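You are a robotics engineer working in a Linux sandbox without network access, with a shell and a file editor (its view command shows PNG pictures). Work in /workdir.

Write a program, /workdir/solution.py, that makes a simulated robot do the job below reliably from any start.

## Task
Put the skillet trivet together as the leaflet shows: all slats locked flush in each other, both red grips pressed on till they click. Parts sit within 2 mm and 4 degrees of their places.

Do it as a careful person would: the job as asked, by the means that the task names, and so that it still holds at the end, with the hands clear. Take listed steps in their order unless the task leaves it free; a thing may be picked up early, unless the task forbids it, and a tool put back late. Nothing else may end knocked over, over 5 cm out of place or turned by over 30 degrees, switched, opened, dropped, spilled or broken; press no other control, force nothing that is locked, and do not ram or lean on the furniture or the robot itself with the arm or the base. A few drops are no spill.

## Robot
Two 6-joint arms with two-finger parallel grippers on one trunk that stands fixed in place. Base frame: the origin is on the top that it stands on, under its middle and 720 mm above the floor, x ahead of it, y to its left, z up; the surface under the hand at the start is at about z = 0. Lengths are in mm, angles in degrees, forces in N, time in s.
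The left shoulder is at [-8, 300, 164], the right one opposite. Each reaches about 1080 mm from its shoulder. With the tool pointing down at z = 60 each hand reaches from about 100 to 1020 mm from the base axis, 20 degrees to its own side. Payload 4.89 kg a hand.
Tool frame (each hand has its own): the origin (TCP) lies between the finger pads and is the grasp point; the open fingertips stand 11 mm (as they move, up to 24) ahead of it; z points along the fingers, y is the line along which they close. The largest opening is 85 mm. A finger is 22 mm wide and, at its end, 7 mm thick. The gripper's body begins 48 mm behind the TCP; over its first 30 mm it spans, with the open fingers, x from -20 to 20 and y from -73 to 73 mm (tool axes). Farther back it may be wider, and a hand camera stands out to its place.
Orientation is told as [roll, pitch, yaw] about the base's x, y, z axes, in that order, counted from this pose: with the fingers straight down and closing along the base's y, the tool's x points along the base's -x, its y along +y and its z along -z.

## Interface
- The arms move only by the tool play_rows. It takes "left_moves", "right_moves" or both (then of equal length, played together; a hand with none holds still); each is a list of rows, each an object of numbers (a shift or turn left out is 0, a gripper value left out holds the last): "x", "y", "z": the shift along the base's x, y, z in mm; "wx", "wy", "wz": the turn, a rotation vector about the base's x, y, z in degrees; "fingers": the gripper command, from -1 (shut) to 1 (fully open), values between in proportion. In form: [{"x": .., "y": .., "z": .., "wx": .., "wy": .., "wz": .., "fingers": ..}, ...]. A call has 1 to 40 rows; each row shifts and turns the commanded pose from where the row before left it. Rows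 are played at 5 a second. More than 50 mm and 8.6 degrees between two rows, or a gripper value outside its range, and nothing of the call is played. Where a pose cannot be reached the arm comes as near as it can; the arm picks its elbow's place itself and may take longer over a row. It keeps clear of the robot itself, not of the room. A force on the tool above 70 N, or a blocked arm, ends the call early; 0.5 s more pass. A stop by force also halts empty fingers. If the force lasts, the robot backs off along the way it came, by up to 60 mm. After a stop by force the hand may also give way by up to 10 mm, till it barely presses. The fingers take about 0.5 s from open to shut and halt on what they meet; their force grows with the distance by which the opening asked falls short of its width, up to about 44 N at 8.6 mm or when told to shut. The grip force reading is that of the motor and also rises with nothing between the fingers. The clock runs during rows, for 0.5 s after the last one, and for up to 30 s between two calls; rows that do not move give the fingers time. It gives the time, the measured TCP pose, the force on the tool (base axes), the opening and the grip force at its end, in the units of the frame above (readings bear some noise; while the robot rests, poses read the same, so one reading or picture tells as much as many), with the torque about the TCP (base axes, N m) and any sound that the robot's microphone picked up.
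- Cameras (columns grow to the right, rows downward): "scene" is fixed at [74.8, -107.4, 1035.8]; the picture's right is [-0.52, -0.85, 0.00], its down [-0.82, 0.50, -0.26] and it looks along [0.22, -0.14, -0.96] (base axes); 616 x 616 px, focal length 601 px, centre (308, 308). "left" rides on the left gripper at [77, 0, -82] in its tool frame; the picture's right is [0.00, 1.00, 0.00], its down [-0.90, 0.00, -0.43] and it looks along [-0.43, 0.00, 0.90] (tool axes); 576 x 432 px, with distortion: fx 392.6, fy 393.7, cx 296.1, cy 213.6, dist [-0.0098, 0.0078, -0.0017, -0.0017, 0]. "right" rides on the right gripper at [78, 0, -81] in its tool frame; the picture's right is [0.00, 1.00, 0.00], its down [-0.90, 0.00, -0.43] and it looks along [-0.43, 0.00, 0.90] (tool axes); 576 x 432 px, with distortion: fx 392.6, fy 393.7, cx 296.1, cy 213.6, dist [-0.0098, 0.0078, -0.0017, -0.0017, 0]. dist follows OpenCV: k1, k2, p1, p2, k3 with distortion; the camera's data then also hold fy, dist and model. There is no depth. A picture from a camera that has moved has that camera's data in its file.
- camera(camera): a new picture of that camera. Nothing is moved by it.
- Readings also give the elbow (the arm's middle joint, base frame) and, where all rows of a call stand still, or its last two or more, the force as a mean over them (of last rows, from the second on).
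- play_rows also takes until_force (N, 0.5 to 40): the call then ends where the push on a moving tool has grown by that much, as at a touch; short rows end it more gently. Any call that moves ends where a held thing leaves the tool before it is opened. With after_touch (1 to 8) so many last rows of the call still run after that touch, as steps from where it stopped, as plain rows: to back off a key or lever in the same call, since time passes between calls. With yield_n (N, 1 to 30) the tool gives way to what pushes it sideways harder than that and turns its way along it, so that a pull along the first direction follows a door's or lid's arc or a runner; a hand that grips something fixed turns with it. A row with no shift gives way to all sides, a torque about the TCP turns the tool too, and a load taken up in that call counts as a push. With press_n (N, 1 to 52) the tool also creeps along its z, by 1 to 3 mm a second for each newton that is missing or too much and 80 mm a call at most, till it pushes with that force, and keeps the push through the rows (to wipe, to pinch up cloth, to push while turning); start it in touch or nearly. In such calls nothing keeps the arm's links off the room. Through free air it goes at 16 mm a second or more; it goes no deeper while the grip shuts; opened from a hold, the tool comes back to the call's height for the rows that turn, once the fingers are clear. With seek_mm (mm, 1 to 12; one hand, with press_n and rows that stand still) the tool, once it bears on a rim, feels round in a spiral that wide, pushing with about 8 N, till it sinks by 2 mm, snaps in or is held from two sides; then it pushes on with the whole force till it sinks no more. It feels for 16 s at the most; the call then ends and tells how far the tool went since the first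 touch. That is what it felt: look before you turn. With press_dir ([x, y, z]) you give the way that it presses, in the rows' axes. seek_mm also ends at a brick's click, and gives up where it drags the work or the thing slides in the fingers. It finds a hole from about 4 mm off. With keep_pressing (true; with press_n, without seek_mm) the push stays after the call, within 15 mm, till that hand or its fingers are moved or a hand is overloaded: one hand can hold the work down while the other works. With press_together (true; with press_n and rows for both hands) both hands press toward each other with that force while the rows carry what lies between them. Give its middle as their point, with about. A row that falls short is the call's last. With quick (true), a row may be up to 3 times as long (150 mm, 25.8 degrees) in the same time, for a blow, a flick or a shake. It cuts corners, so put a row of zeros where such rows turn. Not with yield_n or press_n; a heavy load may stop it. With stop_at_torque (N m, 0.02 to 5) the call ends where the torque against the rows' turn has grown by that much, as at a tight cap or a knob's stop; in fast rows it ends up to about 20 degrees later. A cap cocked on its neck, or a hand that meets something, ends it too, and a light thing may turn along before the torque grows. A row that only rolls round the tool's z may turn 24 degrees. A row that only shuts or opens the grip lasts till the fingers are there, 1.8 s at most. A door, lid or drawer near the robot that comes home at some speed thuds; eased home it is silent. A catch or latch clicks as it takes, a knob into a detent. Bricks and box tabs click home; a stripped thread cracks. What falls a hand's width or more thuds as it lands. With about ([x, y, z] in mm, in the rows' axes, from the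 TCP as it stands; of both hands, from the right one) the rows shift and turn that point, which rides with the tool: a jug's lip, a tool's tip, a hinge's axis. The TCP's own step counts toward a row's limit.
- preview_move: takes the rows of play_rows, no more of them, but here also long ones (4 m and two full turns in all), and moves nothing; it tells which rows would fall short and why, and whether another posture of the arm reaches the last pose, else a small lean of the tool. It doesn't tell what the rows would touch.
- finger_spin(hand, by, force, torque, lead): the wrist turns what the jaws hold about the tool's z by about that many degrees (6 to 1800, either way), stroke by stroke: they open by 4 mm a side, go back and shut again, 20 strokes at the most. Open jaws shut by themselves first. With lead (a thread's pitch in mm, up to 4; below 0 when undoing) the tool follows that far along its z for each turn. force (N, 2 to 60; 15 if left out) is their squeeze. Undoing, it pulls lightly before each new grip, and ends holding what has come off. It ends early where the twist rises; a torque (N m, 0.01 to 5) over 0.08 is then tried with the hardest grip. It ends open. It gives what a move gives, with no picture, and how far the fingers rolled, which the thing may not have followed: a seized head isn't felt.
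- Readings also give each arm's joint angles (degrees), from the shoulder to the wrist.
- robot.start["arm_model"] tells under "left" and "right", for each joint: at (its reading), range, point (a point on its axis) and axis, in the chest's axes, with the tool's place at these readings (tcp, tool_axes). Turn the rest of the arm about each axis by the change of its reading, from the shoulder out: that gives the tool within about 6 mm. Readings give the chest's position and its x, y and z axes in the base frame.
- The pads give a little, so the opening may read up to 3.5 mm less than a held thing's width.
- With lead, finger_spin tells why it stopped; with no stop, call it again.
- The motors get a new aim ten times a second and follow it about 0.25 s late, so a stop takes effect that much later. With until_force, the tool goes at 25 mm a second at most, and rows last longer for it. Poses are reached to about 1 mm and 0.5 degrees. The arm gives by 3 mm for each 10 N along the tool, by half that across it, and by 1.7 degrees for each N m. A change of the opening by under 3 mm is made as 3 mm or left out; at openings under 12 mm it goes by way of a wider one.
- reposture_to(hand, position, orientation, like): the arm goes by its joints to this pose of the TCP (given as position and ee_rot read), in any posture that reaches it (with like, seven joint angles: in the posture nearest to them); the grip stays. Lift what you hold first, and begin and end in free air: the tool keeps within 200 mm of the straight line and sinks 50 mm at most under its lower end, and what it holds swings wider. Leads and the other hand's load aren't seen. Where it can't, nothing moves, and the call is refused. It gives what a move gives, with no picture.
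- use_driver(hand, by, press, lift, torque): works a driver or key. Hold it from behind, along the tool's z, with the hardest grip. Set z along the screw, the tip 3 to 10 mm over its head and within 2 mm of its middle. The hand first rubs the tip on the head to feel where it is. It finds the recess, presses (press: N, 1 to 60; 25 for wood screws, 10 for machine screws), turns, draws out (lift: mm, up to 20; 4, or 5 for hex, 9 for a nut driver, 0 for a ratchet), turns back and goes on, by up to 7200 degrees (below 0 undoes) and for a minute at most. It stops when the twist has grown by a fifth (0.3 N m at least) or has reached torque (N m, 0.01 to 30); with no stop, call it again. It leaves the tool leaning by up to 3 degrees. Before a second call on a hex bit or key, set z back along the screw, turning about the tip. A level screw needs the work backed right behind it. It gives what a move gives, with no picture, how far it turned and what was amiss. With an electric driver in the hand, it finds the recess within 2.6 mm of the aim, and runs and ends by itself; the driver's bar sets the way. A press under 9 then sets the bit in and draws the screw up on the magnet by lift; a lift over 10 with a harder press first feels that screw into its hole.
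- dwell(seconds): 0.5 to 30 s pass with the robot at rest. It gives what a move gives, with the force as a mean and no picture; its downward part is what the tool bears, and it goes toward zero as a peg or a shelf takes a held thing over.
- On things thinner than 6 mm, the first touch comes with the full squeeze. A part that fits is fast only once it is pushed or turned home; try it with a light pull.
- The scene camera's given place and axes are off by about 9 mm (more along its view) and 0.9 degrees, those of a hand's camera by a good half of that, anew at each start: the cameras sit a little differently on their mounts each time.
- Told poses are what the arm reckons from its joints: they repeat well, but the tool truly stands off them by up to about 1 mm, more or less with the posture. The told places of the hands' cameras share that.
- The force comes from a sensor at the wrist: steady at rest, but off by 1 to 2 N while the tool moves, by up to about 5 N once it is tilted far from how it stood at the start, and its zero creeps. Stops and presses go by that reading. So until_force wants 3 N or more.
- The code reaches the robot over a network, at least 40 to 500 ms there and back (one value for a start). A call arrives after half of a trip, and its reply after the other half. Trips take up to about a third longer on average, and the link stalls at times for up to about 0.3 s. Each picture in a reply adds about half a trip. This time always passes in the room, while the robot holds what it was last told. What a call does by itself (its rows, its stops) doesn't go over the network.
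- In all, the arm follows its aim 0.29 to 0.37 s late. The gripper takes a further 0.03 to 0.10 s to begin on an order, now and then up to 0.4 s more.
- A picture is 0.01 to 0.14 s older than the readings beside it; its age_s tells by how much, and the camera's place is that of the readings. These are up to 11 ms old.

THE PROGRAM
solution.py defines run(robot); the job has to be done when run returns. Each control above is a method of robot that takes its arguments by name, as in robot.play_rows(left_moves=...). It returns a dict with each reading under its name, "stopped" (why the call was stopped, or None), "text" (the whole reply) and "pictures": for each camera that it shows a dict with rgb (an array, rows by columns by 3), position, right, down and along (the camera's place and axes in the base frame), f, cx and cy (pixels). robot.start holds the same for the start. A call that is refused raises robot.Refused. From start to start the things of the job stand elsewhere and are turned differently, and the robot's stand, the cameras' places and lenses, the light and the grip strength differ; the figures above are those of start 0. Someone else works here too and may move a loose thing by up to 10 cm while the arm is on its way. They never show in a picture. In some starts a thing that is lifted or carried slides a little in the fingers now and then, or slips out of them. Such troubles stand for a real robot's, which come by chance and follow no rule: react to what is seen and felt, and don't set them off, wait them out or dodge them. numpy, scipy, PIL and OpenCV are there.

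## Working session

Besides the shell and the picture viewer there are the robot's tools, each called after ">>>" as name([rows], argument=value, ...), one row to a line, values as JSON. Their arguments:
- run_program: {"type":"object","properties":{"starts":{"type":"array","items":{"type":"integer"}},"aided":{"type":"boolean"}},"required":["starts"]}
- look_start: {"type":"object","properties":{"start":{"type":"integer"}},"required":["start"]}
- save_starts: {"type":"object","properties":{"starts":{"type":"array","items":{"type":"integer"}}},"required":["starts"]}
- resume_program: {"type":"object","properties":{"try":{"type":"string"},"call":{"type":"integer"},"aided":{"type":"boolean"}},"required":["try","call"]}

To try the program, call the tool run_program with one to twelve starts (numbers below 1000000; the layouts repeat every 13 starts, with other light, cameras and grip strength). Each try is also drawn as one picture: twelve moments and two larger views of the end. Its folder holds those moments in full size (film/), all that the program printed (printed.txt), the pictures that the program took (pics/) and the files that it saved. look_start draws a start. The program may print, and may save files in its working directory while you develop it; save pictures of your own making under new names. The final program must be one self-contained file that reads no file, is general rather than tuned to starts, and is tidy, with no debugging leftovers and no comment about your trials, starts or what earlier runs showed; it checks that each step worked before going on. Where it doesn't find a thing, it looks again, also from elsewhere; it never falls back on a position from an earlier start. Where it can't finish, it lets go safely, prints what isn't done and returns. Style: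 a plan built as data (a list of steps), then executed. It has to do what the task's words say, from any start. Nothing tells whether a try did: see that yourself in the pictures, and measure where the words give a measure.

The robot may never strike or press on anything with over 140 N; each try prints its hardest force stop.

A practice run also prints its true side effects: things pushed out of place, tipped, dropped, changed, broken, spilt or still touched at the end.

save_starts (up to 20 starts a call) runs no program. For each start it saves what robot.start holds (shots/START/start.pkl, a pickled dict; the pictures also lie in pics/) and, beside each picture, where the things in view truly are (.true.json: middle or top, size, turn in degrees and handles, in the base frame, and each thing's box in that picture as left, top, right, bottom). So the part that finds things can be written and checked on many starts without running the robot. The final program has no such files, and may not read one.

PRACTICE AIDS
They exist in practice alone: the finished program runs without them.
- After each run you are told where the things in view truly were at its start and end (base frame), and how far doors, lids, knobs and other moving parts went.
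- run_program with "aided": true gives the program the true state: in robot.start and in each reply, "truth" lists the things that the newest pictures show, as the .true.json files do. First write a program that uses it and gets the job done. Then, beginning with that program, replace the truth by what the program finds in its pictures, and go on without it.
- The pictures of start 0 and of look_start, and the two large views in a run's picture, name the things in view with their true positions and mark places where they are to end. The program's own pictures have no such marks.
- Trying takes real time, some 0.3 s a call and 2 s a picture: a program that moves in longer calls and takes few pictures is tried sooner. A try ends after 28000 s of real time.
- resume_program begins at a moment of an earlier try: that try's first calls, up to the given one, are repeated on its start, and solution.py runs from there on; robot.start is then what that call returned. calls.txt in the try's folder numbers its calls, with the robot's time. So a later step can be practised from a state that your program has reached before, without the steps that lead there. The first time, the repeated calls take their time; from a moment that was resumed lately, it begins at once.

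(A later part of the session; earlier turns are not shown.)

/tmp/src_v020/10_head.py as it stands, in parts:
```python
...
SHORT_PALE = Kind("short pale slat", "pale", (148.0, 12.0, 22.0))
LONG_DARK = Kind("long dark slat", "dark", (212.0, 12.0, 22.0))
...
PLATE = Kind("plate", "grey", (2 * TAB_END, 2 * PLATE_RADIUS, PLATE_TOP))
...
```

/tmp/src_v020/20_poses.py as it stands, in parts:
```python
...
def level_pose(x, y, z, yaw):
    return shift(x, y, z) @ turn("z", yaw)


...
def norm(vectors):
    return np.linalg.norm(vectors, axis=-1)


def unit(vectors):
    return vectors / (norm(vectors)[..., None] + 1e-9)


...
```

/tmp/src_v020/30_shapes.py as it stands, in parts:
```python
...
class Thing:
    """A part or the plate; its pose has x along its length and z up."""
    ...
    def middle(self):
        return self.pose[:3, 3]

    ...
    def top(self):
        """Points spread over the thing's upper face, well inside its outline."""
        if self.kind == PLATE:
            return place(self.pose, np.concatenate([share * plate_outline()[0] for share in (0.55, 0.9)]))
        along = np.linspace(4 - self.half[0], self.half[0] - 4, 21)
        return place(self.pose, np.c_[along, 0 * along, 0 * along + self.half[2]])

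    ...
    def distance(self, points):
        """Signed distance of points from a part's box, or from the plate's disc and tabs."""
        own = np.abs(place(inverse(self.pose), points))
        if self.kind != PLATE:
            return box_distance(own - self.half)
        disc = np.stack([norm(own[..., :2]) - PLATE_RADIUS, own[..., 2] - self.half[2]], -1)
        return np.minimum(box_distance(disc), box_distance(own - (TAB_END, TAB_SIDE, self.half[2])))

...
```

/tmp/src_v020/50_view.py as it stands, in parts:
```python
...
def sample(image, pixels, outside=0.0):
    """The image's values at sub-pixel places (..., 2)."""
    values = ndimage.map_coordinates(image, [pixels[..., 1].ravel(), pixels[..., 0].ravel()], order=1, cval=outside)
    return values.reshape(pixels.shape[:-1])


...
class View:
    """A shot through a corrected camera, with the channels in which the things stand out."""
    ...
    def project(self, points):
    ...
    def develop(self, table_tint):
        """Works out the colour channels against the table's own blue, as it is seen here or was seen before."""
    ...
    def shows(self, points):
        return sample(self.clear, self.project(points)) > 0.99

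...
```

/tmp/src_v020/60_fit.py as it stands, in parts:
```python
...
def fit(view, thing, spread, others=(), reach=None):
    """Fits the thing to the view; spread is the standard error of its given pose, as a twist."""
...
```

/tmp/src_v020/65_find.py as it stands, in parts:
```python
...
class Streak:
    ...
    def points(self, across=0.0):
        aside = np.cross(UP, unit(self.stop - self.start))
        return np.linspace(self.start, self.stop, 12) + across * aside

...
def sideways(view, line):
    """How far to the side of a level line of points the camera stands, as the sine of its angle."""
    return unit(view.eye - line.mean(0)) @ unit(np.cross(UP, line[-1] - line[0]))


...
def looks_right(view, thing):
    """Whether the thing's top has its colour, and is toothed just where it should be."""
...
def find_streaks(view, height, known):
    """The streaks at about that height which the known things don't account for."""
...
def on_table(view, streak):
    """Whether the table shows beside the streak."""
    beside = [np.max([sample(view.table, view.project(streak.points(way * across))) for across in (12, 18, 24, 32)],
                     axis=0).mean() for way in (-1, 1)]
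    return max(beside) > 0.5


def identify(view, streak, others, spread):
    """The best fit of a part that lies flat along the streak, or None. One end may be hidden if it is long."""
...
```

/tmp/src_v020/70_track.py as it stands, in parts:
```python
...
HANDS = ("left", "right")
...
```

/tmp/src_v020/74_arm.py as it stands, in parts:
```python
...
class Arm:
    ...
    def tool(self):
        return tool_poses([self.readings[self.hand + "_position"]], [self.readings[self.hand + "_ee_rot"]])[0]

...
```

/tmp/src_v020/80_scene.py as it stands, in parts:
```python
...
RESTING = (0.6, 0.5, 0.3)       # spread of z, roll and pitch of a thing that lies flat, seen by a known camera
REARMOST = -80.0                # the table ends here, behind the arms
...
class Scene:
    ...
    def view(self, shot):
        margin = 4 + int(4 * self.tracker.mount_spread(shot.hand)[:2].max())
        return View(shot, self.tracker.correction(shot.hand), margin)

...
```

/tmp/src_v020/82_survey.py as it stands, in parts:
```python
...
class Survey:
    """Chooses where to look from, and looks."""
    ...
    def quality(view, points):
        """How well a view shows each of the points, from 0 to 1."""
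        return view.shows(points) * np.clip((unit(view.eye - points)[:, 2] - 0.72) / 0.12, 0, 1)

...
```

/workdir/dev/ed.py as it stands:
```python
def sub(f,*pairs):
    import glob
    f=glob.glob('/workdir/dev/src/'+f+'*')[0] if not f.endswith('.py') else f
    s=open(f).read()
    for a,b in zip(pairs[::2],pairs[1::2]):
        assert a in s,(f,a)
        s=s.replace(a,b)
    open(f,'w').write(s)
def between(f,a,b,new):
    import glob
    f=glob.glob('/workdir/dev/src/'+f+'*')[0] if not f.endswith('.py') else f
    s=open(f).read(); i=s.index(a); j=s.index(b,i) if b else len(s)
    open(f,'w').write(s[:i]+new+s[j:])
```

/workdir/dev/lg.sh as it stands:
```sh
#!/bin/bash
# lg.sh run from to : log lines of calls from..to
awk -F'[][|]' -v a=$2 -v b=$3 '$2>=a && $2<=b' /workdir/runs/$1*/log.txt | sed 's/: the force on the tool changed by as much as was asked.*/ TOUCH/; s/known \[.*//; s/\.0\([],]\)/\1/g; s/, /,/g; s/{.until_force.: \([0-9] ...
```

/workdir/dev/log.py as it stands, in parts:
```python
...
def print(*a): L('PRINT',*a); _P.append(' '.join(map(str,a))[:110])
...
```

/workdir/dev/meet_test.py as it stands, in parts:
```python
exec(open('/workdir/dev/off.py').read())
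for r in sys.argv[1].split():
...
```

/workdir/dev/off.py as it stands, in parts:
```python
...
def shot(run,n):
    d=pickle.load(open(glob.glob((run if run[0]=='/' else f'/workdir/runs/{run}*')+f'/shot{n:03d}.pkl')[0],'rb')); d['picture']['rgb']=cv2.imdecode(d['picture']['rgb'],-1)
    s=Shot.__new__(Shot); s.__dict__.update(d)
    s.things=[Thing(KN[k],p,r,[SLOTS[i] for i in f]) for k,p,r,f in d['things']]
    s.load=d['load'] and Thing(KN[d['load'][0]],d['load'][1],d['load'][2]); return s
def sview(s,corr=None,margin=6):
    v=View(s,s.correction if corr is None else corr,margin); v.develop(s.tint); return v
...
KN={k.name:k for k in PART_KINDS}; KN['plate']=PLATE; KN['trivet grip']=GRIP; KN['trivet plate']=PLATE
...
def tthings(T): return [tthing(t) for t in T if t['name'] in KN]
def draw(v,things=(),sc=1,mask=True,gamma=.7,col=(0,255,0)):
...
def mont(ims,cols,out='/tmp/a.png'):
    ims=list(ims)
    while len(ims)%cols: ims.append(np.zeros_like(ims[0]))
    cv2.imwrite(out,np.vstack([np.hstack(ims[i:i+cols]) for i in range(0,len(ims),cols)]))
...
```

```bash
cd /workdir && W=150 dev/lg.sh 020_start36 479 735 | grep -v "  [lr] [0-9]* \|park\|route\|   plate " | awk '/SHOT/{s=$0; next} /parts /{print s, $3,$4,$5,$6,$7; next} {print}' | cut -c1-150 | head -110; W=150 dev/lg.sh 020_start36 0 479 | grep "lds"
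```

```text
[479|729] SHOT 75 left [338.7,-81.2,230,0.5,24,56.7] 0 of 4 hints 1
[479|729] CHECK 8 True 0.98 0.87 ends 2,0 [-0.41  0.46 -0.11 -0.01 -0.02 -0.17]
[479|729] STEP seat part 10,a long dark slat
[482|733] SHOT 76 left [398.2,-87,229.9,-0.4,24.1,-44] 0 of 4 hints 1
[482|733] CHECK 9 False 1.00 0.17 ends 1,1 [ 1.74  0.26  0.07 -0.   -0.05  0.01]
[485|738] SHOT 77 left [296.7,-85,229.9,0.2,12,55] 0 of 4 hints 2
[485|738] CHECK 9 False 0.95 0.35 ends 1,1 [ 1.19  0.44 -0.06 -0.02 -0.06 -0.29]
[488|743] SHOT 78 left [328.2,-64.7,230.1,-0.2,-0.1,-47.1] 1 of 4 hints 0
[488|743] CHECK 9 False 1.00 0.35 ends 1,1 [-0.99  0.16  0.06  0.    0.03  0.27]
[491|747] SHOT 79 left [415.8,-53,339.9,0.2,23.9,0.5] 1 of 4 hints 2
[494|751] SHOT 80 left [414.3,-132,340.4,0.1,23.9,-45] 2 of 4 hints 0
[499|757] SHOT 81 left [331.7,-141.2,340.6,-0.1,24.3,-124.9] 0 of 4 hints 1
[502|760] SHOT 82 left [246.3,-78.9,339.2,0,12,-132.5] 1 of 4 hints 3
[502|760] SHOT 82 left [246.3,-78.9,339.2,0,12,-132.5] 1 of 4 hints 2
[502|760] SHOT 82 left [246.3,-78.9,339.2,0,12,-132.5] 2 of 4 hints 0
[502|760] SHOT 82 left [246.3,-78.9,339.2,0,12,-132.5] 0 of 4 hints 1
[502|760] SHOT 82 left [246.3,-78.9,339.2,0,12,-132.5] 1 of 4 hints 3
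[507|767] SHOT 83 left [534.9,-203.6,339.3,0.1,12,-142.5] 1 of 4 hints 6
[510|772] SHOT 84 left [570.3,-257.3,341.1,0,24.1,157.4] 2 of 4 hints 4
[515|783] SHOT 85 right [165,201,339.6,0.1,0.2,132.8] 0 of 4 hints 5
[520|792] SHOT 86 right [267.3,445.7,340.4,-0.1,24,-144.4] 1 of 4 hints 6
[527|804] SHOT 87 left [530.9,-282.7,339.9,-0.1,24,155.8] 2 of 4 hints 5
[534|818] SHOT 88 right [100.2,107,340.3,-0.1,23.8,1.8] 0 of 4 hints 2
[537|821] SHOT 89 left [368.1,375.5,340.2,-0.1,11.8,-153.3] 2 of 4 hints 7
[540|830] SHOT 90 left [534,267.6,340.6,-0.1,12,47.7] 2 of 4 hints 5
[547|842] SHOT 91 left [302.5,-342.5,340.2,0.4,0.1,-128.3] 2 of 4 hints 3
[554|851] SHOT 92 left [159.2,-134.4,339.8,-0.2,-0,-145.1] 0 of 4 hints 1
[559|857] PREVIEW left hand would fall short: row 5 (row 5: the arm would meet the other arm; short by 5.0 mm and 0.0 degrees; no clear posture reache
[564|863] SHOT 93 left [-107.8,-261.6,259.8,0.1,-0.2,-38.1] 0 of 4 hints 0
[565|863] PREVIEW left hand would fall short: row 1,2,3,4,5 (row 1: the arm would meet the other arm; short by 27.0 mm and 6.0 degrees; another postur
[572|875] SHOT 94 right [484.6,10.4,340.1,-0.1,24.2,18.4] 2 of 4 hints 2
[575|880] SHOT 95 left [430.2,260.5,339.2,-0.1,0.1,26.3] 2 of 4 hints 4
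[578|884] SHOT 96 right [446.7,-264.4,341,0,24.2,6.5] 2 of 4 hints 2
[581|891] PREVIEW left hand would fall short: row 2,3 (row 2: the arm would meet the other arm; short by 21.0 mm and 2.0 degrees; no clear posture rea
[584|894] PREVIEW left hand would fall short: row 4 (row 4: the arm would meet the other arm; short by 32.0 mm and 5.0 degrees; no clear posture reach
[593|906] SHOT 97 left [210,-447.1,259.9,-0.1,11.8,130.6] 1 of 4 hints 1
[602|924] SHOT 98 left [78.5,-404.3,340.8,-0.2,23.9,12] 0 of 4 hints 1
[602|924]    miss lds(344,-60.9,19.0)@178.2 lost 1
[602|924] PRINT seat part 10,a long dark slat: no long dark slat is to be seen
[612|948] RECOVER  1.7s
[615|952] SHOT 99 right [382.2,-94.5,180.9,-0.4,24.4,-14.7] 0 of 4 hints 2
[615|952] CHECK 9 False 0.90 0.28 ends 1,1 [-1.78  0.15  0.06 -0.01  0.04  0.09]
[618|954] SHOT 100 right [336.2,-93.2,230.2,0.3,11.8,-11.3] 0 of 4 hints 1
[618|954] CHECK 9 False 0.93 0.33 ends 1,1 [ 0.3   0.1  -0.   -0.   -0.01 -0.09]
[621|957] SHOT 101 right [355.9,-102,230,0.1,12.1,-41.1] 1 of 4 hints 1
[621|957] CHECK 9 False 1.00 0.24 ends 1,1 [-1.36  0.36  0.06 -0.01  0.04  0.05]
[626|963] SHOT 102 right [337.5,40.4,339.7,-0.2,12.1,8.2] 2 of 4 hints 3
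[629|968] SHOT 103 right [421.1,-103.9,339.4,0.1,23.9,-59.2] 2 of 4 hints 0
[632|972] SHOT 104 right [356.5,1.8,340.5,-0.2,11.7,-17.5] 3 of 4 hints 2
[635|976] SHOT 105 right [516.4,-120.6,259.5,0.3,12,3.3] 0 of 4 hints 2
[635|976] LOCATE 4 lds(344,-60.9,19.0)@178.2 -> None 0.3s
[635|976] SHOT 105 right [516.4,-120.6,259.5,0.3,12,3.3] 2 of 4 hints 3
[635|976] SHOT 105 right [516.4,-120.6,259.5,0.3,12,3.3] 2 of 4 hints 0
[635|976] SHOT 105 right [516.4,-120.6,259.5,0.3,12,3.3] 3 of 4 hints 2
[635|976] SHOT 105 right [516.4,-120.6,259.5,0.3,12,3.3] 0 of 4 hints 2
[640|985] SHOT 106 right [322.3,221.1,339.9,-0.2,24.2,102.7] 2 of 4 hints 4
[643|992] SHOT 107 right [566,-405.1,339.8,0.1,23.6,110.2] 2 of 4 hints 1
[646|1001] SHOT 108 left [660.2,86.5,340.9,0,23.6,-133.3] 2 of 4 hints 1
[649|1006] SHOT 109 left [412.5,377.1,339.6,0.2,12.2,-141.7] 2 of 4 hints 5
[652|1012] SHOT 110 left [421.6,-41,339.8,-0.1,23.7,160.5] 1 of 4 hints 2
[657|1022] SHOT 111 right [50.2,74.6,339.6,-0.2,12.4,123.7] 0 of 4 hints 4
[662|1031] SHOT 112 left [15.2,-268.3,340.3,0.1,24,115.6] 1 of 4 hints 0
[665|1041] SHOT 113 left [487.5,279.3,340.7,0.3,23.7,19.4] 1 of 4 hints 4
[668|1048] SHOT 114 left [682.6,198.7,259.7,-0.2,24.1,-90.5] 2 of 4 hints 2
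[673|1058] SHOT 115 left [612.6,-299.4,339.9,0,24.2,124.3] 2 of 4 hints 2
[678|1071] SHOT 116 left [672.1,156.3,341,0.1,11.8,-179.1] 2 of 4 hints 3
[681|1078] SHOT 117 left [170.1,-187.6,339.4,-0.3,23.9,153.8] 1 of 4 hints 2
[684|1083] SHOT 118 left [466.4,4.9,260.1,0.2,24.1,176] 1 of 4 hints 1
[689|1094] SHOT 119 left [151.6,-456,261.2,0.4,23.8,56.4] 1 of 4 hints 2
[696|1108] SHOT 120 left [250.4,-371.1,259.2,-0.4,-0.3,-175.1] 1 of 4 hints 2
[701|1116]    + lds(57.2,184.7,11.0)@100.1 err[0.2,-0.3,0.1]
[701|1116] SHOT 121 left [72.3,-76.4,340.4,0.2,24.3,-141.1] 1 of 5 hints 1
[710|1130] SHOT 122 right [63,151.7,78.8,0,0.1,100.1] 1 of 5 hints 0
[710|1130]    - lds(56.9,185.6,11.0)@100.2 lost 1
[713|1136] PICKED right lds(56.9,185.6,11.0)@100.2 cost 12.6 grasp [-34,0,22.2,0,0,0] open 26
[718|1141] AIM 9 [315.6,-59.9,40.9,0.1,-0,-1.8] now [315.3,-59.8,78.2,0.2,0,-2]
[723|1150]    miss lds(344.2,-60.5,24.0)@178.2 lost 1
[730|1160] PRESS right False
[733|1162] SHOT 124 right [374.1,-139.5,230.4,-0.1,23.9,6.1] 0 of 4 hints 1
[733|1162] CHECK 9 True 1.00 0.95 ends 2,0 [ 0.17 -0.16 -0.09 -0.01 -0.01 -0.04]
[733|1162] STEP seat part 11,a short dark slat
[63|100]    + lds(529.2,-333,11.0)@-21.5 err[1.2,0,-0.5]
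[63|100]    + lds(369.6,182.9,11.0)@-90.0 err[0.6,-1.1,0]
[72|125]    + lds(259.7,-399.8,11.0)@-99.0 err[0.7,0.2,-0]
[373|584]    - lds(369.1,183.7,11.0)@-90.0 lost 1
[376|590] PICKED left lds(369.1,183.7,11.0)@-90.0 cost 7.2 grasp [-34,0,22.2,0,0,0] open 26
[389|611]    miss lds(339.9,-162.8,24.7)@178.2 lost 1
[414|640]    - lds(259.5,-399.8,11.0)@-99.1 lost 1
[417|646] PICKED left lds(259.5,-399.8,11.0)@-99.1 cost 14.8 grasp [-34,0,22.2,0,0,0] open 26
[428|661]    miss lds(341.4,-129.1,24.2)@178.2 lost 1
[454|693]    - lds(528.2,-332.7,11.0)@-21.4 lost 1
[457|699] PICKED left lds(528.2,-332.7,11.0)@-21.4 cost 15.6 grasp [-37.5,0,23.7,0,-10,0] open 26
[469|714]    miss lds(343.1,-95.1,24.1)@178.4 lost 1
```

```bash
cd /workdir && cat > /tmp/t.py <<'E'
exec(open('/workdir/dev/off.py').read())
run='020_start36'
T=Thing(LONG_DARK,level_pose(57,185,11,100))
ims=[]
for n in range(0,122):
    s=shot(run,n); v=View(s,s.correction,5)
    sh=v.shows(T.top()).mean()
    if sh>.5:
        q=Survey.quality(v,T.top()).mean(); print(n,s.hand,round(sh,2),round(q,2),round(float(sideways(v,T.top())),2),unit(v.eye-T.top())[:,2].min().round(2))
        if len(ims)<6 and q>.3: v.develop(s.tint); ims.append(cv2.putText(draw(v,[T]),str(n),(10,30),0,1,(0,0,255),2))
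mont(ims,3)
E
OMP_NUM_THREADS=1 python3 /tmp/t.py; grep -n "SURVEY done" runs/020_start36/log.txt; cat dev/src/65_find.py
```

```text
2 right 0.76 0.62 -0.41 0.74
6 right 0.62 0.62 -0.5 0.85
21 right 0.76 0.76 -0.01 0.91
27 right 0.76 0.68 -0.35 0.75
40 left 0.9 0.9 -0.48 0.85
85 right 0.81 0.81 -0.35 0.87
88 right 0.81 0.81 0.02 0.92
106 right 0.67 0.67 -0.53 0.81
111 right 0.95 0.95 0.01 0.84
121 left 1.0 0.89 -0.01 0.77
264:[156|280] SURVEY done 13
# ---------------------------------------------------------------- finding things in a picture

MAP_STEP = 2.0      # mm for each cell of a picture's map
OVERHEAD = 0.3      # seen more from the side than this, a toppled slat looks like an upright one


@dataclass
class Streak:
    """A thin, warm-coloured stretch in a picture: perhaps a part, or some of one."""
    start: np.ndarray
    stop: np.ndarray

    @property
    def length(self):
        return norm(self.stop - self.start)

    def points(self, across=0.0):
        aside = np.cross(UP, unit(self.stop - self.start))
        return np.linspace(self.start, self.stop, 12) + across * aside

    def guessed_whole(self, view):
        """Points along all that the streak may be, where the view cuts it off."""
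        way, spare = unit(self.stop - self.start), np.clip(LONG_PALE.size[0] - self.length, 15, 120)
        return np.linspace(*(end + out * (15 if view.shows((end + 12 * out)[None])[0] else spare)
                             for end, out in ((self.start, -way), (self.stop, way))), 12)


def sideways(view, line):
    """How far to the side of a level line of points the camera stands, as the sine of its angle."""
    return unit(view.eye - line.mean(0)) @ unit(np.cross(UP, line[-1] - line[0]))


def colour_at(view, points):
    """The colour class of the part that these points lie on, or None."""
    pixels = view.project(points[view.shows(points)])
    if len(pixels) < 2 or np.median(sample(view.warmth, pixels)) < 0.3:
        return None
    yellow = np.median(sample(view.yellow, pixels))
    return "red" if yellow < -0.13 else "dark" if yellow < 0.068 else "pale"


def colour_of(view, thing):
    along = np.linspace(-25, 25, 7) if thing.kind == GRIP else np.mean(teeth(thing.kind), axis=1)
    return colour_at(view, place(thing.pose, np.c_[along, 0 * along, 0 * along + thing.half[2]]))


def looks_right(view, thing):
    """Whether the thing's top has its colour, and is toothed just where it should be."""
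    if colour_of(view, thing) != thing.kind.colour:
        return False
    if thing.kind == GRIP or thing.roll == ON_SIDE:
        return True
    along = np.arange(6 - thing.half[0], thing.half[0] - 6)
    top = place(thing.pose, np.c_[along, 0 * along, 0 * along + thing.half[2]])
    shade = np.log(sample(view.channels[TOOTH], view.project(top)) + 6)
    ripple = (shade - ndimage.gaussian_filter1d(shade, 10, mode="nearest")) * np.exp(2j * np.pi * along / PITCH)
    ripple = abs(ripple[view.shows(top)].mean())
    return ripple > 0.012 if notches_up(thing.kind, thing.roll) else ripple < 0.025


def shows_holes(view, grip):
    """Whether the grip turns its two holes up."""
    around = np.radians(np.arange(0, 360, 45))
    ring = np.c_[np.cos(around), np.sin(around), 0 * around]
    holes = [[place(grip.pose, (way * PEG_SIDE, 0, grip.half[2]) + radius * ring) for radius in (1.5, 6.5)]
             for way in (-1, 1)]
    shades = [np.median(sample(view.channels[RED], view.project(hole)), axis=1)
              for hole in np.array(holes) if view.shows(hole).all()]
    return bool(shades) and all(inner < 0.75 * outer for inner, outer in shades)


def longest_run(points):
    """The best straight, unbroken band among points (n, 2): its two ends, and the points that are left."""
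    angles = np.radians(np.arange(0, 180, 1.5))
    offsets = (points - points.mean(0)) @ np.array([-np.sin(angles), np.cos(angles)])
    bins = np.rint((offsets - offsets.min()) / MAP_STEP).astype(int)
    counts = np.array([np.bincount(column, minlength=bins.max() + 1) for column in bins.T], float)
    counts = ndimage.gaussian_filter1d(counts, 3.0, axis=1, mode="constant")
    angle, offset = np.unravel_index(counts.argmax(), counts.shape)
    aside = np.abs(bins[:, angle] - offset) * MAP_STEP
    along = points @ [np.cos(angles[angle]), np.sin(angles[angle])]
    order = np.sort(along[aside < 9])
    run = max(np.split(order, np.flatnonzero(np.diff(order) > 15) + 1), key=len)
    taken = (aside < 17) & (along >= run[0] - 3) & (along <= run[-1] + 3)
    middle = points[taken].mean(0)
    way = np.linalg.svd(points[taken] - middle, full_matrices=False)[2][0]
    extent = (points[taken] - middle) @ way
    return middle + way * extent.min(), middle + way * extent.max(), points[~taken]


def find_streaks(view, height, known):
    """The streaks at about that height which the known things don't account for."""
    free = view.clear.copy()
    for thing in known:
        for block in thing.blocks():
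            view.paint(free, block.corners(2.0), 0)
    free *= view.channels[WARM] > 18
    (warmth, free), origin = view.from_above([view.warmth * view.clear, free], height, MAP_STEP)
    thin = cv2.morphologyEx(warmth, cv2.MORPH_TOPHAT, cv2.getStructuringElement(cv2.MORPH_ELLIPSE, (23, 23)))
    mask = ndimage.binary_opening((thin > 0.2) & (warmth > 0.35) & (free > 0.5), np.ones((3, 3)))
    labels, count = ndimage.label(mask)
    streaks = []
    for label in range(1, count + 1):
        points = origin + MAP_STEP * np.argwhere(labels == label)
        for _ in range(6):
            if len(points) < 40:
                break
            start, stop, points = longest_run(points)
            streaks.append(Streak(np.r_[start, height], np.r_[stop, height]))
    return [streak for streak in streaks if streak.length > 28]


def on_table(view, streak):
    """Whether the table shows beside the streak."""
    beside = [np.max([sample(view.table, view.project(streak.points(way * across))) for across in (12, 18, 24, 32)],
                     axis=0).mean() for way in (-1, 1)]
    return max(beside) > 0.5


def identify(view, streak, others, spread):
    """The best fit of a part that lies flat along the streak, or None. One end may be hidden if it is long."""
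    way = unit(streak.stop - streak.start)
    shown = view.shows(np.array([streak.start - 7 * way, streak.stop + 7 * way]))
    if shown.sum() < (1 if streak.length > SHORT_PALE.size[0] + 28 else 2):
        return None
    yaw = np.degrees(np.arctan2(way[1], way[0]))
    fits = []
    toppled = [(ON_SIDE, 0), (ON_SIDE, 180), (UPSIDE_DOWN, 0)] if abs(sideways(view, streak.points())) < OVERHEAD else []
    for roll, flip in [(UPRIGHT, 0)] + toppled:
        for kind in PART_KINDS:
            excess = streak.length - kind.size[0]
            if not (-22 if shown.all() else -40) < excess < (40 if shown.all() else 15) or (kind == GRIP and roll):
                continue
            half = half_size(kind, roll)
            middle = (streak.start + streak.stop) / 2 + (int(shown[1]) - int(shown[0])) * excess / 2 * way
            middle += (view.eye - middle) * (2 * half[2] - middle[2]) / (view.eye[2] - middle[2])
            thing = Thing(kind, level_pose(*middle[:2], half[2], yaw + flip), roll)
            if (colour_of(view, thing) == "red") != (kind == GRIP):
                continue
            result = fit(view, thing, np.r_[8, 8, spread, 4], others,
                         reach=(8 + abs(excess) / 2, 12, 2.5 * spread[0], 300 / kind.size[0] + 1))
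            if (result.good and result.in_view > 0.6 and result.ends_found >= shown.sum() and not result.ends_missing
                    and result.support > (0.8 if roll else 0.7) and looks_right(view, result.thing)):
                fits.append(result)
    return max(fits, key=lambda result: result.evidence, default=None)


def find_plate(view, plate, others, spread):
    """Looks for the plate's round rim anywhere in the view, then for its tabs."""
    (table, clear), origin = view.from_above([view.table, view.clear], PLATE_TOP, MAP_STEP)
    slope = np.stack(np.gradient(cv2.GaussianBlur(table, (0, 0), 2.5)), -1)
    border = (table > 0.5) & ~ndimage.binary_erosion(table > 0.5) & ndimage.binary_erosion(clear > 0.5, iterations=5)
    radius = PLATE_RADIUS / MAP_STEP
    pad = int(radius) + 1
    centres = np.rint(np.argwhere(border) - radius * unit(slope[border])).astype(int) + pad
    votes = np.zeros(np.add(table.shape, 2 * pad), np.float32)
    np.add.at(votes, tuple(centres.T), 1)
    votes = cv2.GaussianBlur(votes, (0, 0), 2.5)
    middle = origin + MAP_STEP * (np.array(np.unravel_index(votes.argmax(), votes.shape)) - pad)

    angles = np.radians(np.arange(360))
    ring = np.stack([np.c_[middle + r * np.c_[np.cos(angles), np.sin(angles)], 0 * angles + PLATE_TOP]
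                     for r in (140, 146, 152)])
    covered = (view.shows(ring) * (1 - 2 * sample(view.table, view.project(ring)))).mean(0)
    tabs = ndimage.uniform_filter1d(covered, 37, mode="wrap").reshape(2, 180).sum(0)
    yaw = heading(plate.pose) + wrapped(tabs.argmax() - heading(plate.pose), 180)
    result = fit(view, plate.at(level_pose(*middle, PLATE_TOP / 2, yaw)), np.r_[6, 6, spread, 5], others,
                 reach=(8, 8, 2.5 * spread[0], 7))
    dark = np.median(sample(view.table, view.project(result.thing.top()))) < 0.5
    whole = result.in_view > 0.35 and result.ends_found and not result.ends_missing
    return result if result.good and whole and dark else None
```

View /tmp/a.png

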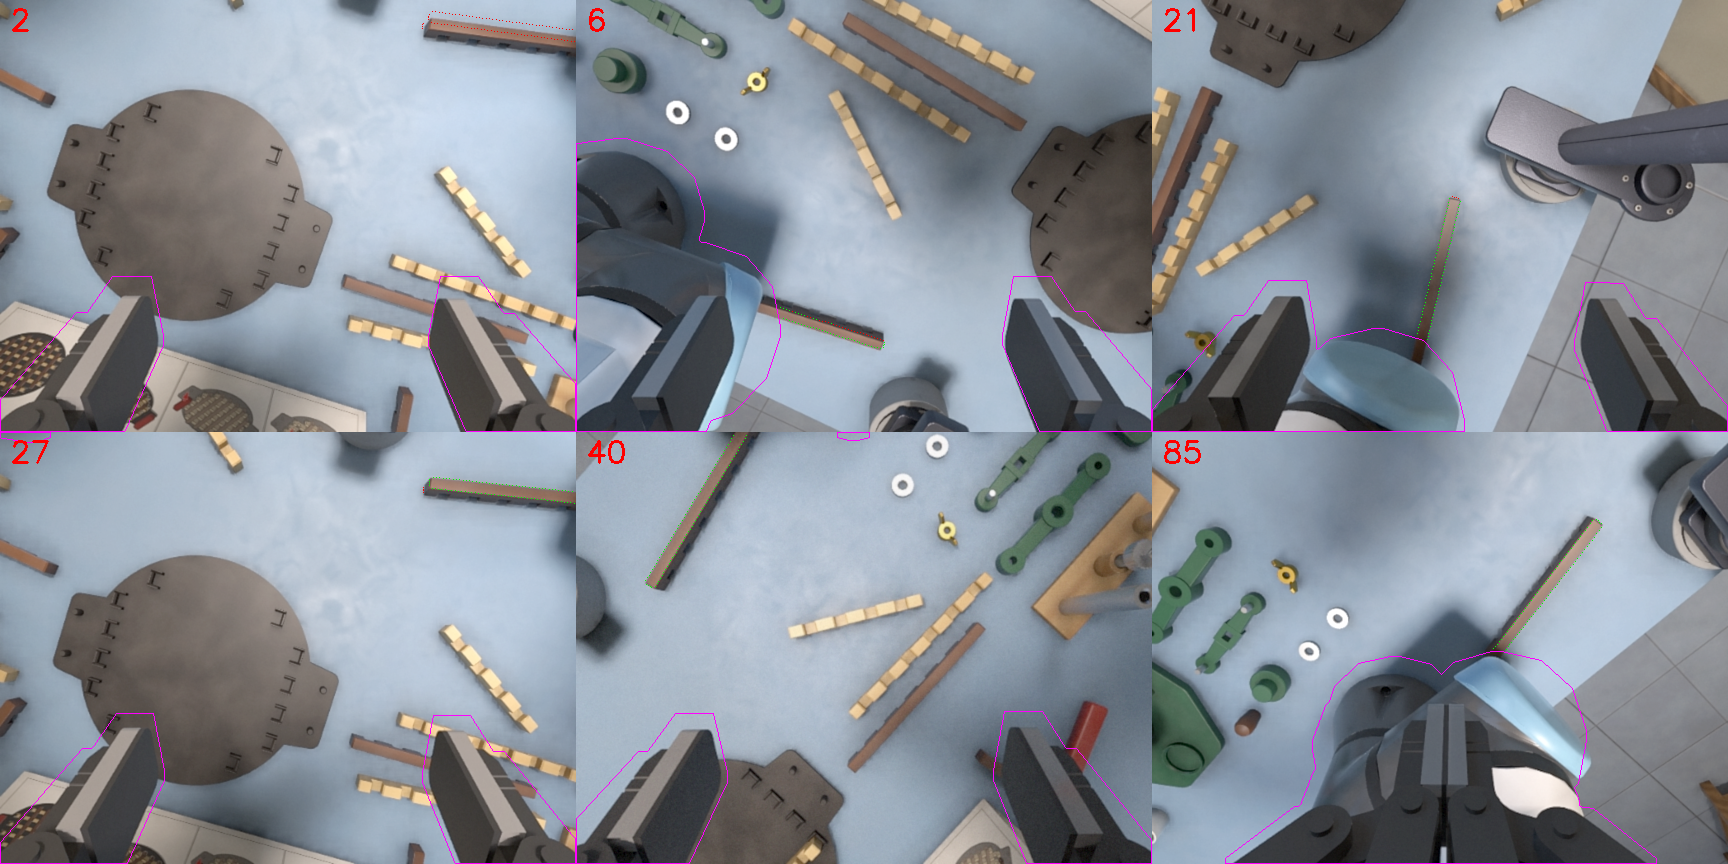

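```bash
cd /workdir && cat > dev/ident_test.py <<'E'
exec(open('/workdir/dev/off.py').read())
tot=bad=one=0
for r in sys.argv[1].split():
    run=f'020_start{r}'; S=pickle.load(open(f'/workdir/runs/{run}/survey.pkl','rb'))
    N=len(glob.glob(f'/workdir/runs/{run}/shot*.pkl')); T=[Thing(KN[k],p,ro) for k,p,ro,f in S['things']]
    for n in range(min(N,125)):
        s=shot(run,n)
        if s.tool[2,3]<170 or s.load: continue
        if n>30 and r!='36': break
        corr=S['state'][:6] if s.hand==HANDS[0] else S['state'][6:12]
        v=sview(s,corr,5); plate=[t for t in (s.things or T) if t.kind==PLATE][:1]
        TT=T+tthings(s.truth or [])
        for st in find_streaks(v,16.,plate):
            if st.points()[:,0].mean()<REARMOST or not on_table(v,st) or unit(v.eye-st.points())[:,2].min()<=.76: continue
            res=identify(v,st,plate,RESTING)
            if res is None: continue
            t=res.thing; tot+=1; one+=v.shows(t.top()).mean()<.95
            if not any(q.kind==t.kind and norm((q.middle-t.middle)[:2])<6 for q in TT) and plate[0].distance(t.top()*(1,1,0)).min()>1: bad+=1; print('BAD',r,n,t.kind.name,t.roll,t.middle.round(),v.shows(t.top()).mean().round(2))
            if r=='36' and norm(t.middle[:2]-(57,185))<20: print('found',n)
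print('total',tot,'partial',one,'bad',bad)
E
export OMP_NUM_THREADS=1; (python3 dev/ident_test.py "14 16 26 28 30 31 32 33" > /tmp/m1 & python3 dev/ident_test.py "34 35 36 37" > /tmp/m2; wait); cat /tmp/m1 /tmp/m2
cat > /tmp/e.py <<'E'
exec(open('/workdir/dev/ed.py').read())
sub('65','''    if shown.sum() < (1 if streak.length > SHORT_PALE.size[0] + 28 else 2):
''','''    if shown.sum() < (1 if streak.length > SHORT_PALE.size[0] + 12 else 2):
''','(-22 if shown.all() else -40)','(-22 if shown.all() else -55)',
'''            if (result.good and result.in_view > 0.6 and result.ends_found >= shown.sum() and not result.ends_missing
                    and result.support > (0.8 if roll else 0.7) and looks_right(view, result.thing)):
''','''            sized = shown.all() or view.shows(result.thing.top()).mean() * kind.size[0] > SHORT_PALE.size[0] + 20
            if (result.good and result.in_view > 0.6 and result.ends_found >= shown.sum() and not result.ends_missing
                    and sized and result.support > (0.8 if roll else 0.7) and looks_right(view, result.thing)):
''')
E
python3 /tmp/e.py;  (python3 dev/ident_test.py "14 16 26 28 30 31 32 33" > /tmp/m1 & python3 dev/ident_test.py "34 35 36 37" > /tmp/m2; wait); cat /tmp/m1 /tmp/m2
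```

```text
total 259 partial 17 bad 0
found 121
total 217 partial 22 bad 0
total 263 partial 21 bad 0
found 121
total 219 partial 24 bad 0
```

```bash
cd /workdir && cat > /tmp/t.py <<'E'
exec(open('/workdir/dev/off.py').read())
run='020_start36'
T=Thing(LONG_DARK,level_pose(57,185,11,100)); ims=[]
for n in (21,40,85,88,111,121):
    s=shot(run,n); v=sview(s,None,5)
    for st in find_streaks(v,16.,[]):
        if np.median(T.distance(st.points()))<10:
            way=unit(st.stop-st.start); shown=v.shows(np.array([st.start-7*way,st.stop+7*way]))
            r=fit(v,T,np.r_[3,3,RESTING,2],[])
            print(n,round(st.length),shown,st.start.round(),st.stop.round(),on_table(v,st),'fit',r.good,round(r.in_view,2),round(r.support,2),r.ends_found,r.ends_missing,looks_right(v,r.thing))
    print('   warmth',sample(v.warmth,v.project(T.top())).round(2))
    ims.append(draw(v,[T]))
mont(ims[3:],3)
E
OMP_NUM_THREADS=1 python3 /tmp/t.py; cat dev/src/50_view.py
```

```text
21 158 [ True False] [76. 84. 16.] [ 47. 239.  16.] True fit True 0.73 1.0 1 0 True
   warmth [ 0.49  0.53  0.53  0.51  0.51  0.53  0.54  0.56  0.59  0.59  0.61  0.64  0.65  0.74  0.79  0.94  1.02  1.03 -0.07 -0.19 -0.2 ]
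40 194 [ True False] [74. 81. 16.] [ 39. 271.  16.] True fit True 0.87 1.0 1 0 False
   warmth [0.69 0.71 0.69 0.67 0.67 0.67 0.68 0.69 0.68 0.69 0.67 0.68 0.67 0.67 0.67 0.68 0.68 0.71 0.71 0.   0.  ]
85 169 [ True False] [75. 81. 16.] [ 45. 247.  16.] True fit True 0.77 1.0 1 0 True
   warmth [ 0.64  0.63  0.62  0.6   0.6   0.62  0.63  0.64  0.65  0.66  0.66  0.67  0.68  0.68  0.69  0.7   0.76 -0.07 -0.4  -0.45 -0.45]
88 172 [ True False] [76. 82. 16.] [ 46. 252.  16.] True fit True 0.79 1.0 1 0 False
   warmth [ 0.49  0.5   0.49  0.48  0.49  0.51  0.51  0.52  0.53  0.53  0.55  0.57  0.57  0.59  0.58  0.61  0.75  0.73 -0.17 -0.2  -0.2 ]
111 171 [ True  True] [75. 83. 16.] [ 46. 252.  16.] True fit True 0.91 0.98 1 0 True
   warmth [0.74 0.72 0.72 0.61 0.58 0.58 0.59 0.62 0.67 0.68 0.74 0.78 0.77 0.76 0.79 1.02 1.05 1.04 1.06 1.   0.62]
121 213 [ True False] [76. 82. 16.] [ 38. 291.  16.] True fit True 1.0 0.94 2 0 True
   warmth [0.64 0.64 0.63 0.6  0.6  0.63 0.63 0.63 0.65 0.65 0.65 0.67 0.65 0.67 0.65 0.67 0.69 0.72 0.75 0.75 0.64]
# ---------------------------------------------------------------- pictures

def camera_pose(picture):
    pose = shift(*picture["position"])
    left, _, right = np.linalg.svd(np.c_[picture["right"], picture["down"], picture["along"]])
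    pose[:3, :3] = left @ right
    return pose


def sample(image, pixels, outside=0.0):
    """The image's values at sub-pixel places (..., 2)."""
    values = ndimage.map_coordinates(image, [pixels[..., 1].ravel(), pixels[..., 0].ravel()], order=1, cval=outside)
    return values.reshape(pixels.shape[:-1])


class Shot:
    """What a hand's camera was pointed at: the picture, its told pose, and the robot's shape just then."""

    def __init__(self, arm, other, picture, tool=None):
        self.hand, self.picture = arm.hand, picture
        self.tool = arm.tool if tool is None else tool
        self.told = self.tool @ arm.mount
        between = box_corners((-16, -arm.gap, -90), (11, arm.gap, finger_reach(arm.gap))) * (1, 0.5, 1)
        self.boxes = [place(self.tool, box) for box in finger_boxes(arm.gap) + [between] * (arm.load is not None)]
        centres, radii = arm.links(self.tool).spheres(("foot", "column", "shoulder", "upper", "elbow", "forearm"))
        self.centres, self.radii = map(np.concatenate, zip((centres[0], radii), other.spheres()))


class View:
    """A shot through a corrected camera, with the channels in which the things stand out."""

    def __init__(self, shot, correction, margin):
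        picture = shot.picture
        self.hand, self.told, self.tool = shot.hand, shot.told, shot.tool
        self.focal = np.array([picture["f"], picture.get("fy", picture["f"])])
        self.centre = np.array([picture["cx"], picture["cy"]])
        self.distortion = picture.get("dist", np.zeros(5))
        self.pose = self.told @ twist_pose(correction)
        self.eye = self.pose[:3, 3]
        self.rgb = np.asarray(picture["rgb"])
        self.mask_robot(shot.boxes, shot.centres, shot.radii, margin)

    def depth(self, points):
        return (points - self.eye) @ self.pose[:3, 2]

    def project(self, points):
        own = (points - self.eye) @ self.pose[:3, :3]
        flat = np.clip(own[..., :2] / np.maximum(own[..., 2:], 1e-3), -4, 4)
        x, y = flat[..., 0], flat[..., 1]
        k1, k2, p1, p2, k3 = self.distortion
        r2 = np.minimum(x * x + y * y, 2.0)
        radial = 1 + r2 * (k1 + r2 * (k2 + r2 * k3))
        bent = np.stack([x * radial + 2 * p1 * x * y + p2 * (r2 + 2 * x * x),
                         y * radial + 2 * p2 * x * y + p1 * (r2 + 2 * y * y)], -1)
        return bent * self.focal + self.centre

    def paint(self, mask, corners, value):
        """Fills the outline of a convex body in mask."""
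        if self.depth(corners).min() > 5:
            cv2.fillConvexPoly(mask, cv2.convexHull(self.project(corners).round().astype(np.int32)), value)

    def mask_robot(self, boxes, centres, radii, margin):
        """Leaves out the pixels that show the given boxes and spheres of the robot, and margin px more."""
        self.clear = np.ones(self.rgb.shape[:2], np.float32)
        for box in boxes:
            self.paint(self.clear, box, 0)
        around = np.radians(np.arange(0, 360, 30))[:, None, None]
        sight = centres - self.eye
        first = unit(np.cross(sight, self.pose[:3, 0]))
        rings = centres + 1.1 * radii[:, None] * (np.cos(around) * first + np.sin(around) * np.cross(unit(sight), first))
        ahead = (self.depth(rings).min(0) > 5) & (norm(sight) > 1.5 * radii)
        for outline in self.project(rings[:, ahead]).round().astype(np.int32).transpose(1, 0, 2):
            cv2.fillConvexPoly(self.clear, outline.copy(), 0)
        self.clear = cv2.erode(self.clear, np.ones((2 * margin + 1, 2 * margin + 1), np.uint8))

    def develop(self, table_tint):
        """Works out the colour channels against the table's own blue, as it is seen here or was seen before."""
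        self.table_tint = table_tint
        rgb = self.rgb.astype(np.float32)
        logs = np.log(cv2.GaussianBlur(rgb, (0, 0), 1.3) + 6)
        blue, green = logs[..., 2] - logs[..., 0], logs[..., 1] - logs[..., 0]
        lit = (self.clear > 0) & (logs[..., 1] > np.log(45))
        bluest = np.percentile(blue[lit], 90) if lit.any() else 0.0
        if self.table_tint is None or bluest > self.table_tint[0] - 0.12:
            table = lit & (np.abs(blue - bluest + 0.04) < 0.08)
            self.table_tint = (np.median(blue[table]), np.median(green[table])) if table.any() else (0.35, 0.2)
        self.warmth = self.table_tint[0] - blue
        self.yellow = green - self.table_tint[1] + 0.55 * self.warmth
        self.light = logs[..., 1]
        self.yellow = np.where(self.light > np.log(238), np.maximum(self.yellow, 0.1), self.yellow)     # overexposed
        self.table = ((self.warmth < 0.2) & (self.light > np.log(30)) & (self.yellow < 0.15)
                      & (self.clear > 0)).astype(np.float32)
        r, g, b = np.moveaxis(cv2.GaussianBlur(rgb, (0, 0), 0.7), -1, 0)
        warm = r - b * np.exp(-self.table_tint[0])
        self.channels = [warm, -b, r - g * np.exp(0.35 - self.table_tint[1]), b, warm]

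    def shows(self, points):
        return sample(self.clear, self.project(points)) > 0.99

    def from_above(self, images, height, step=2.0, radius=430.0):
        """The images as a map of the level plane at height, and the place of the map's first cell."""
        lean = self.pose[:2, 2] / max(-self.pose[2, 2], 0.5)
        radius = min(radius, 1.1 * (self.eye[2] - height) + 60)
        origin = self.eye[:2] + 0.8 * lean * (self.eye[2] - height) - radius
        cells = np.arange(0, 2 * radius, step)
        points = np.stack(np.meshgrid(origin[0] + cells, origin[1] + cells, [height], indexing="ij"), -1)[:, :, 0]
        pixels = self.project(points).astype(np.float32)
        return [cv2.remap(image, pixels, None, cv2.INTER_LINEAR) for image in images], origin
```

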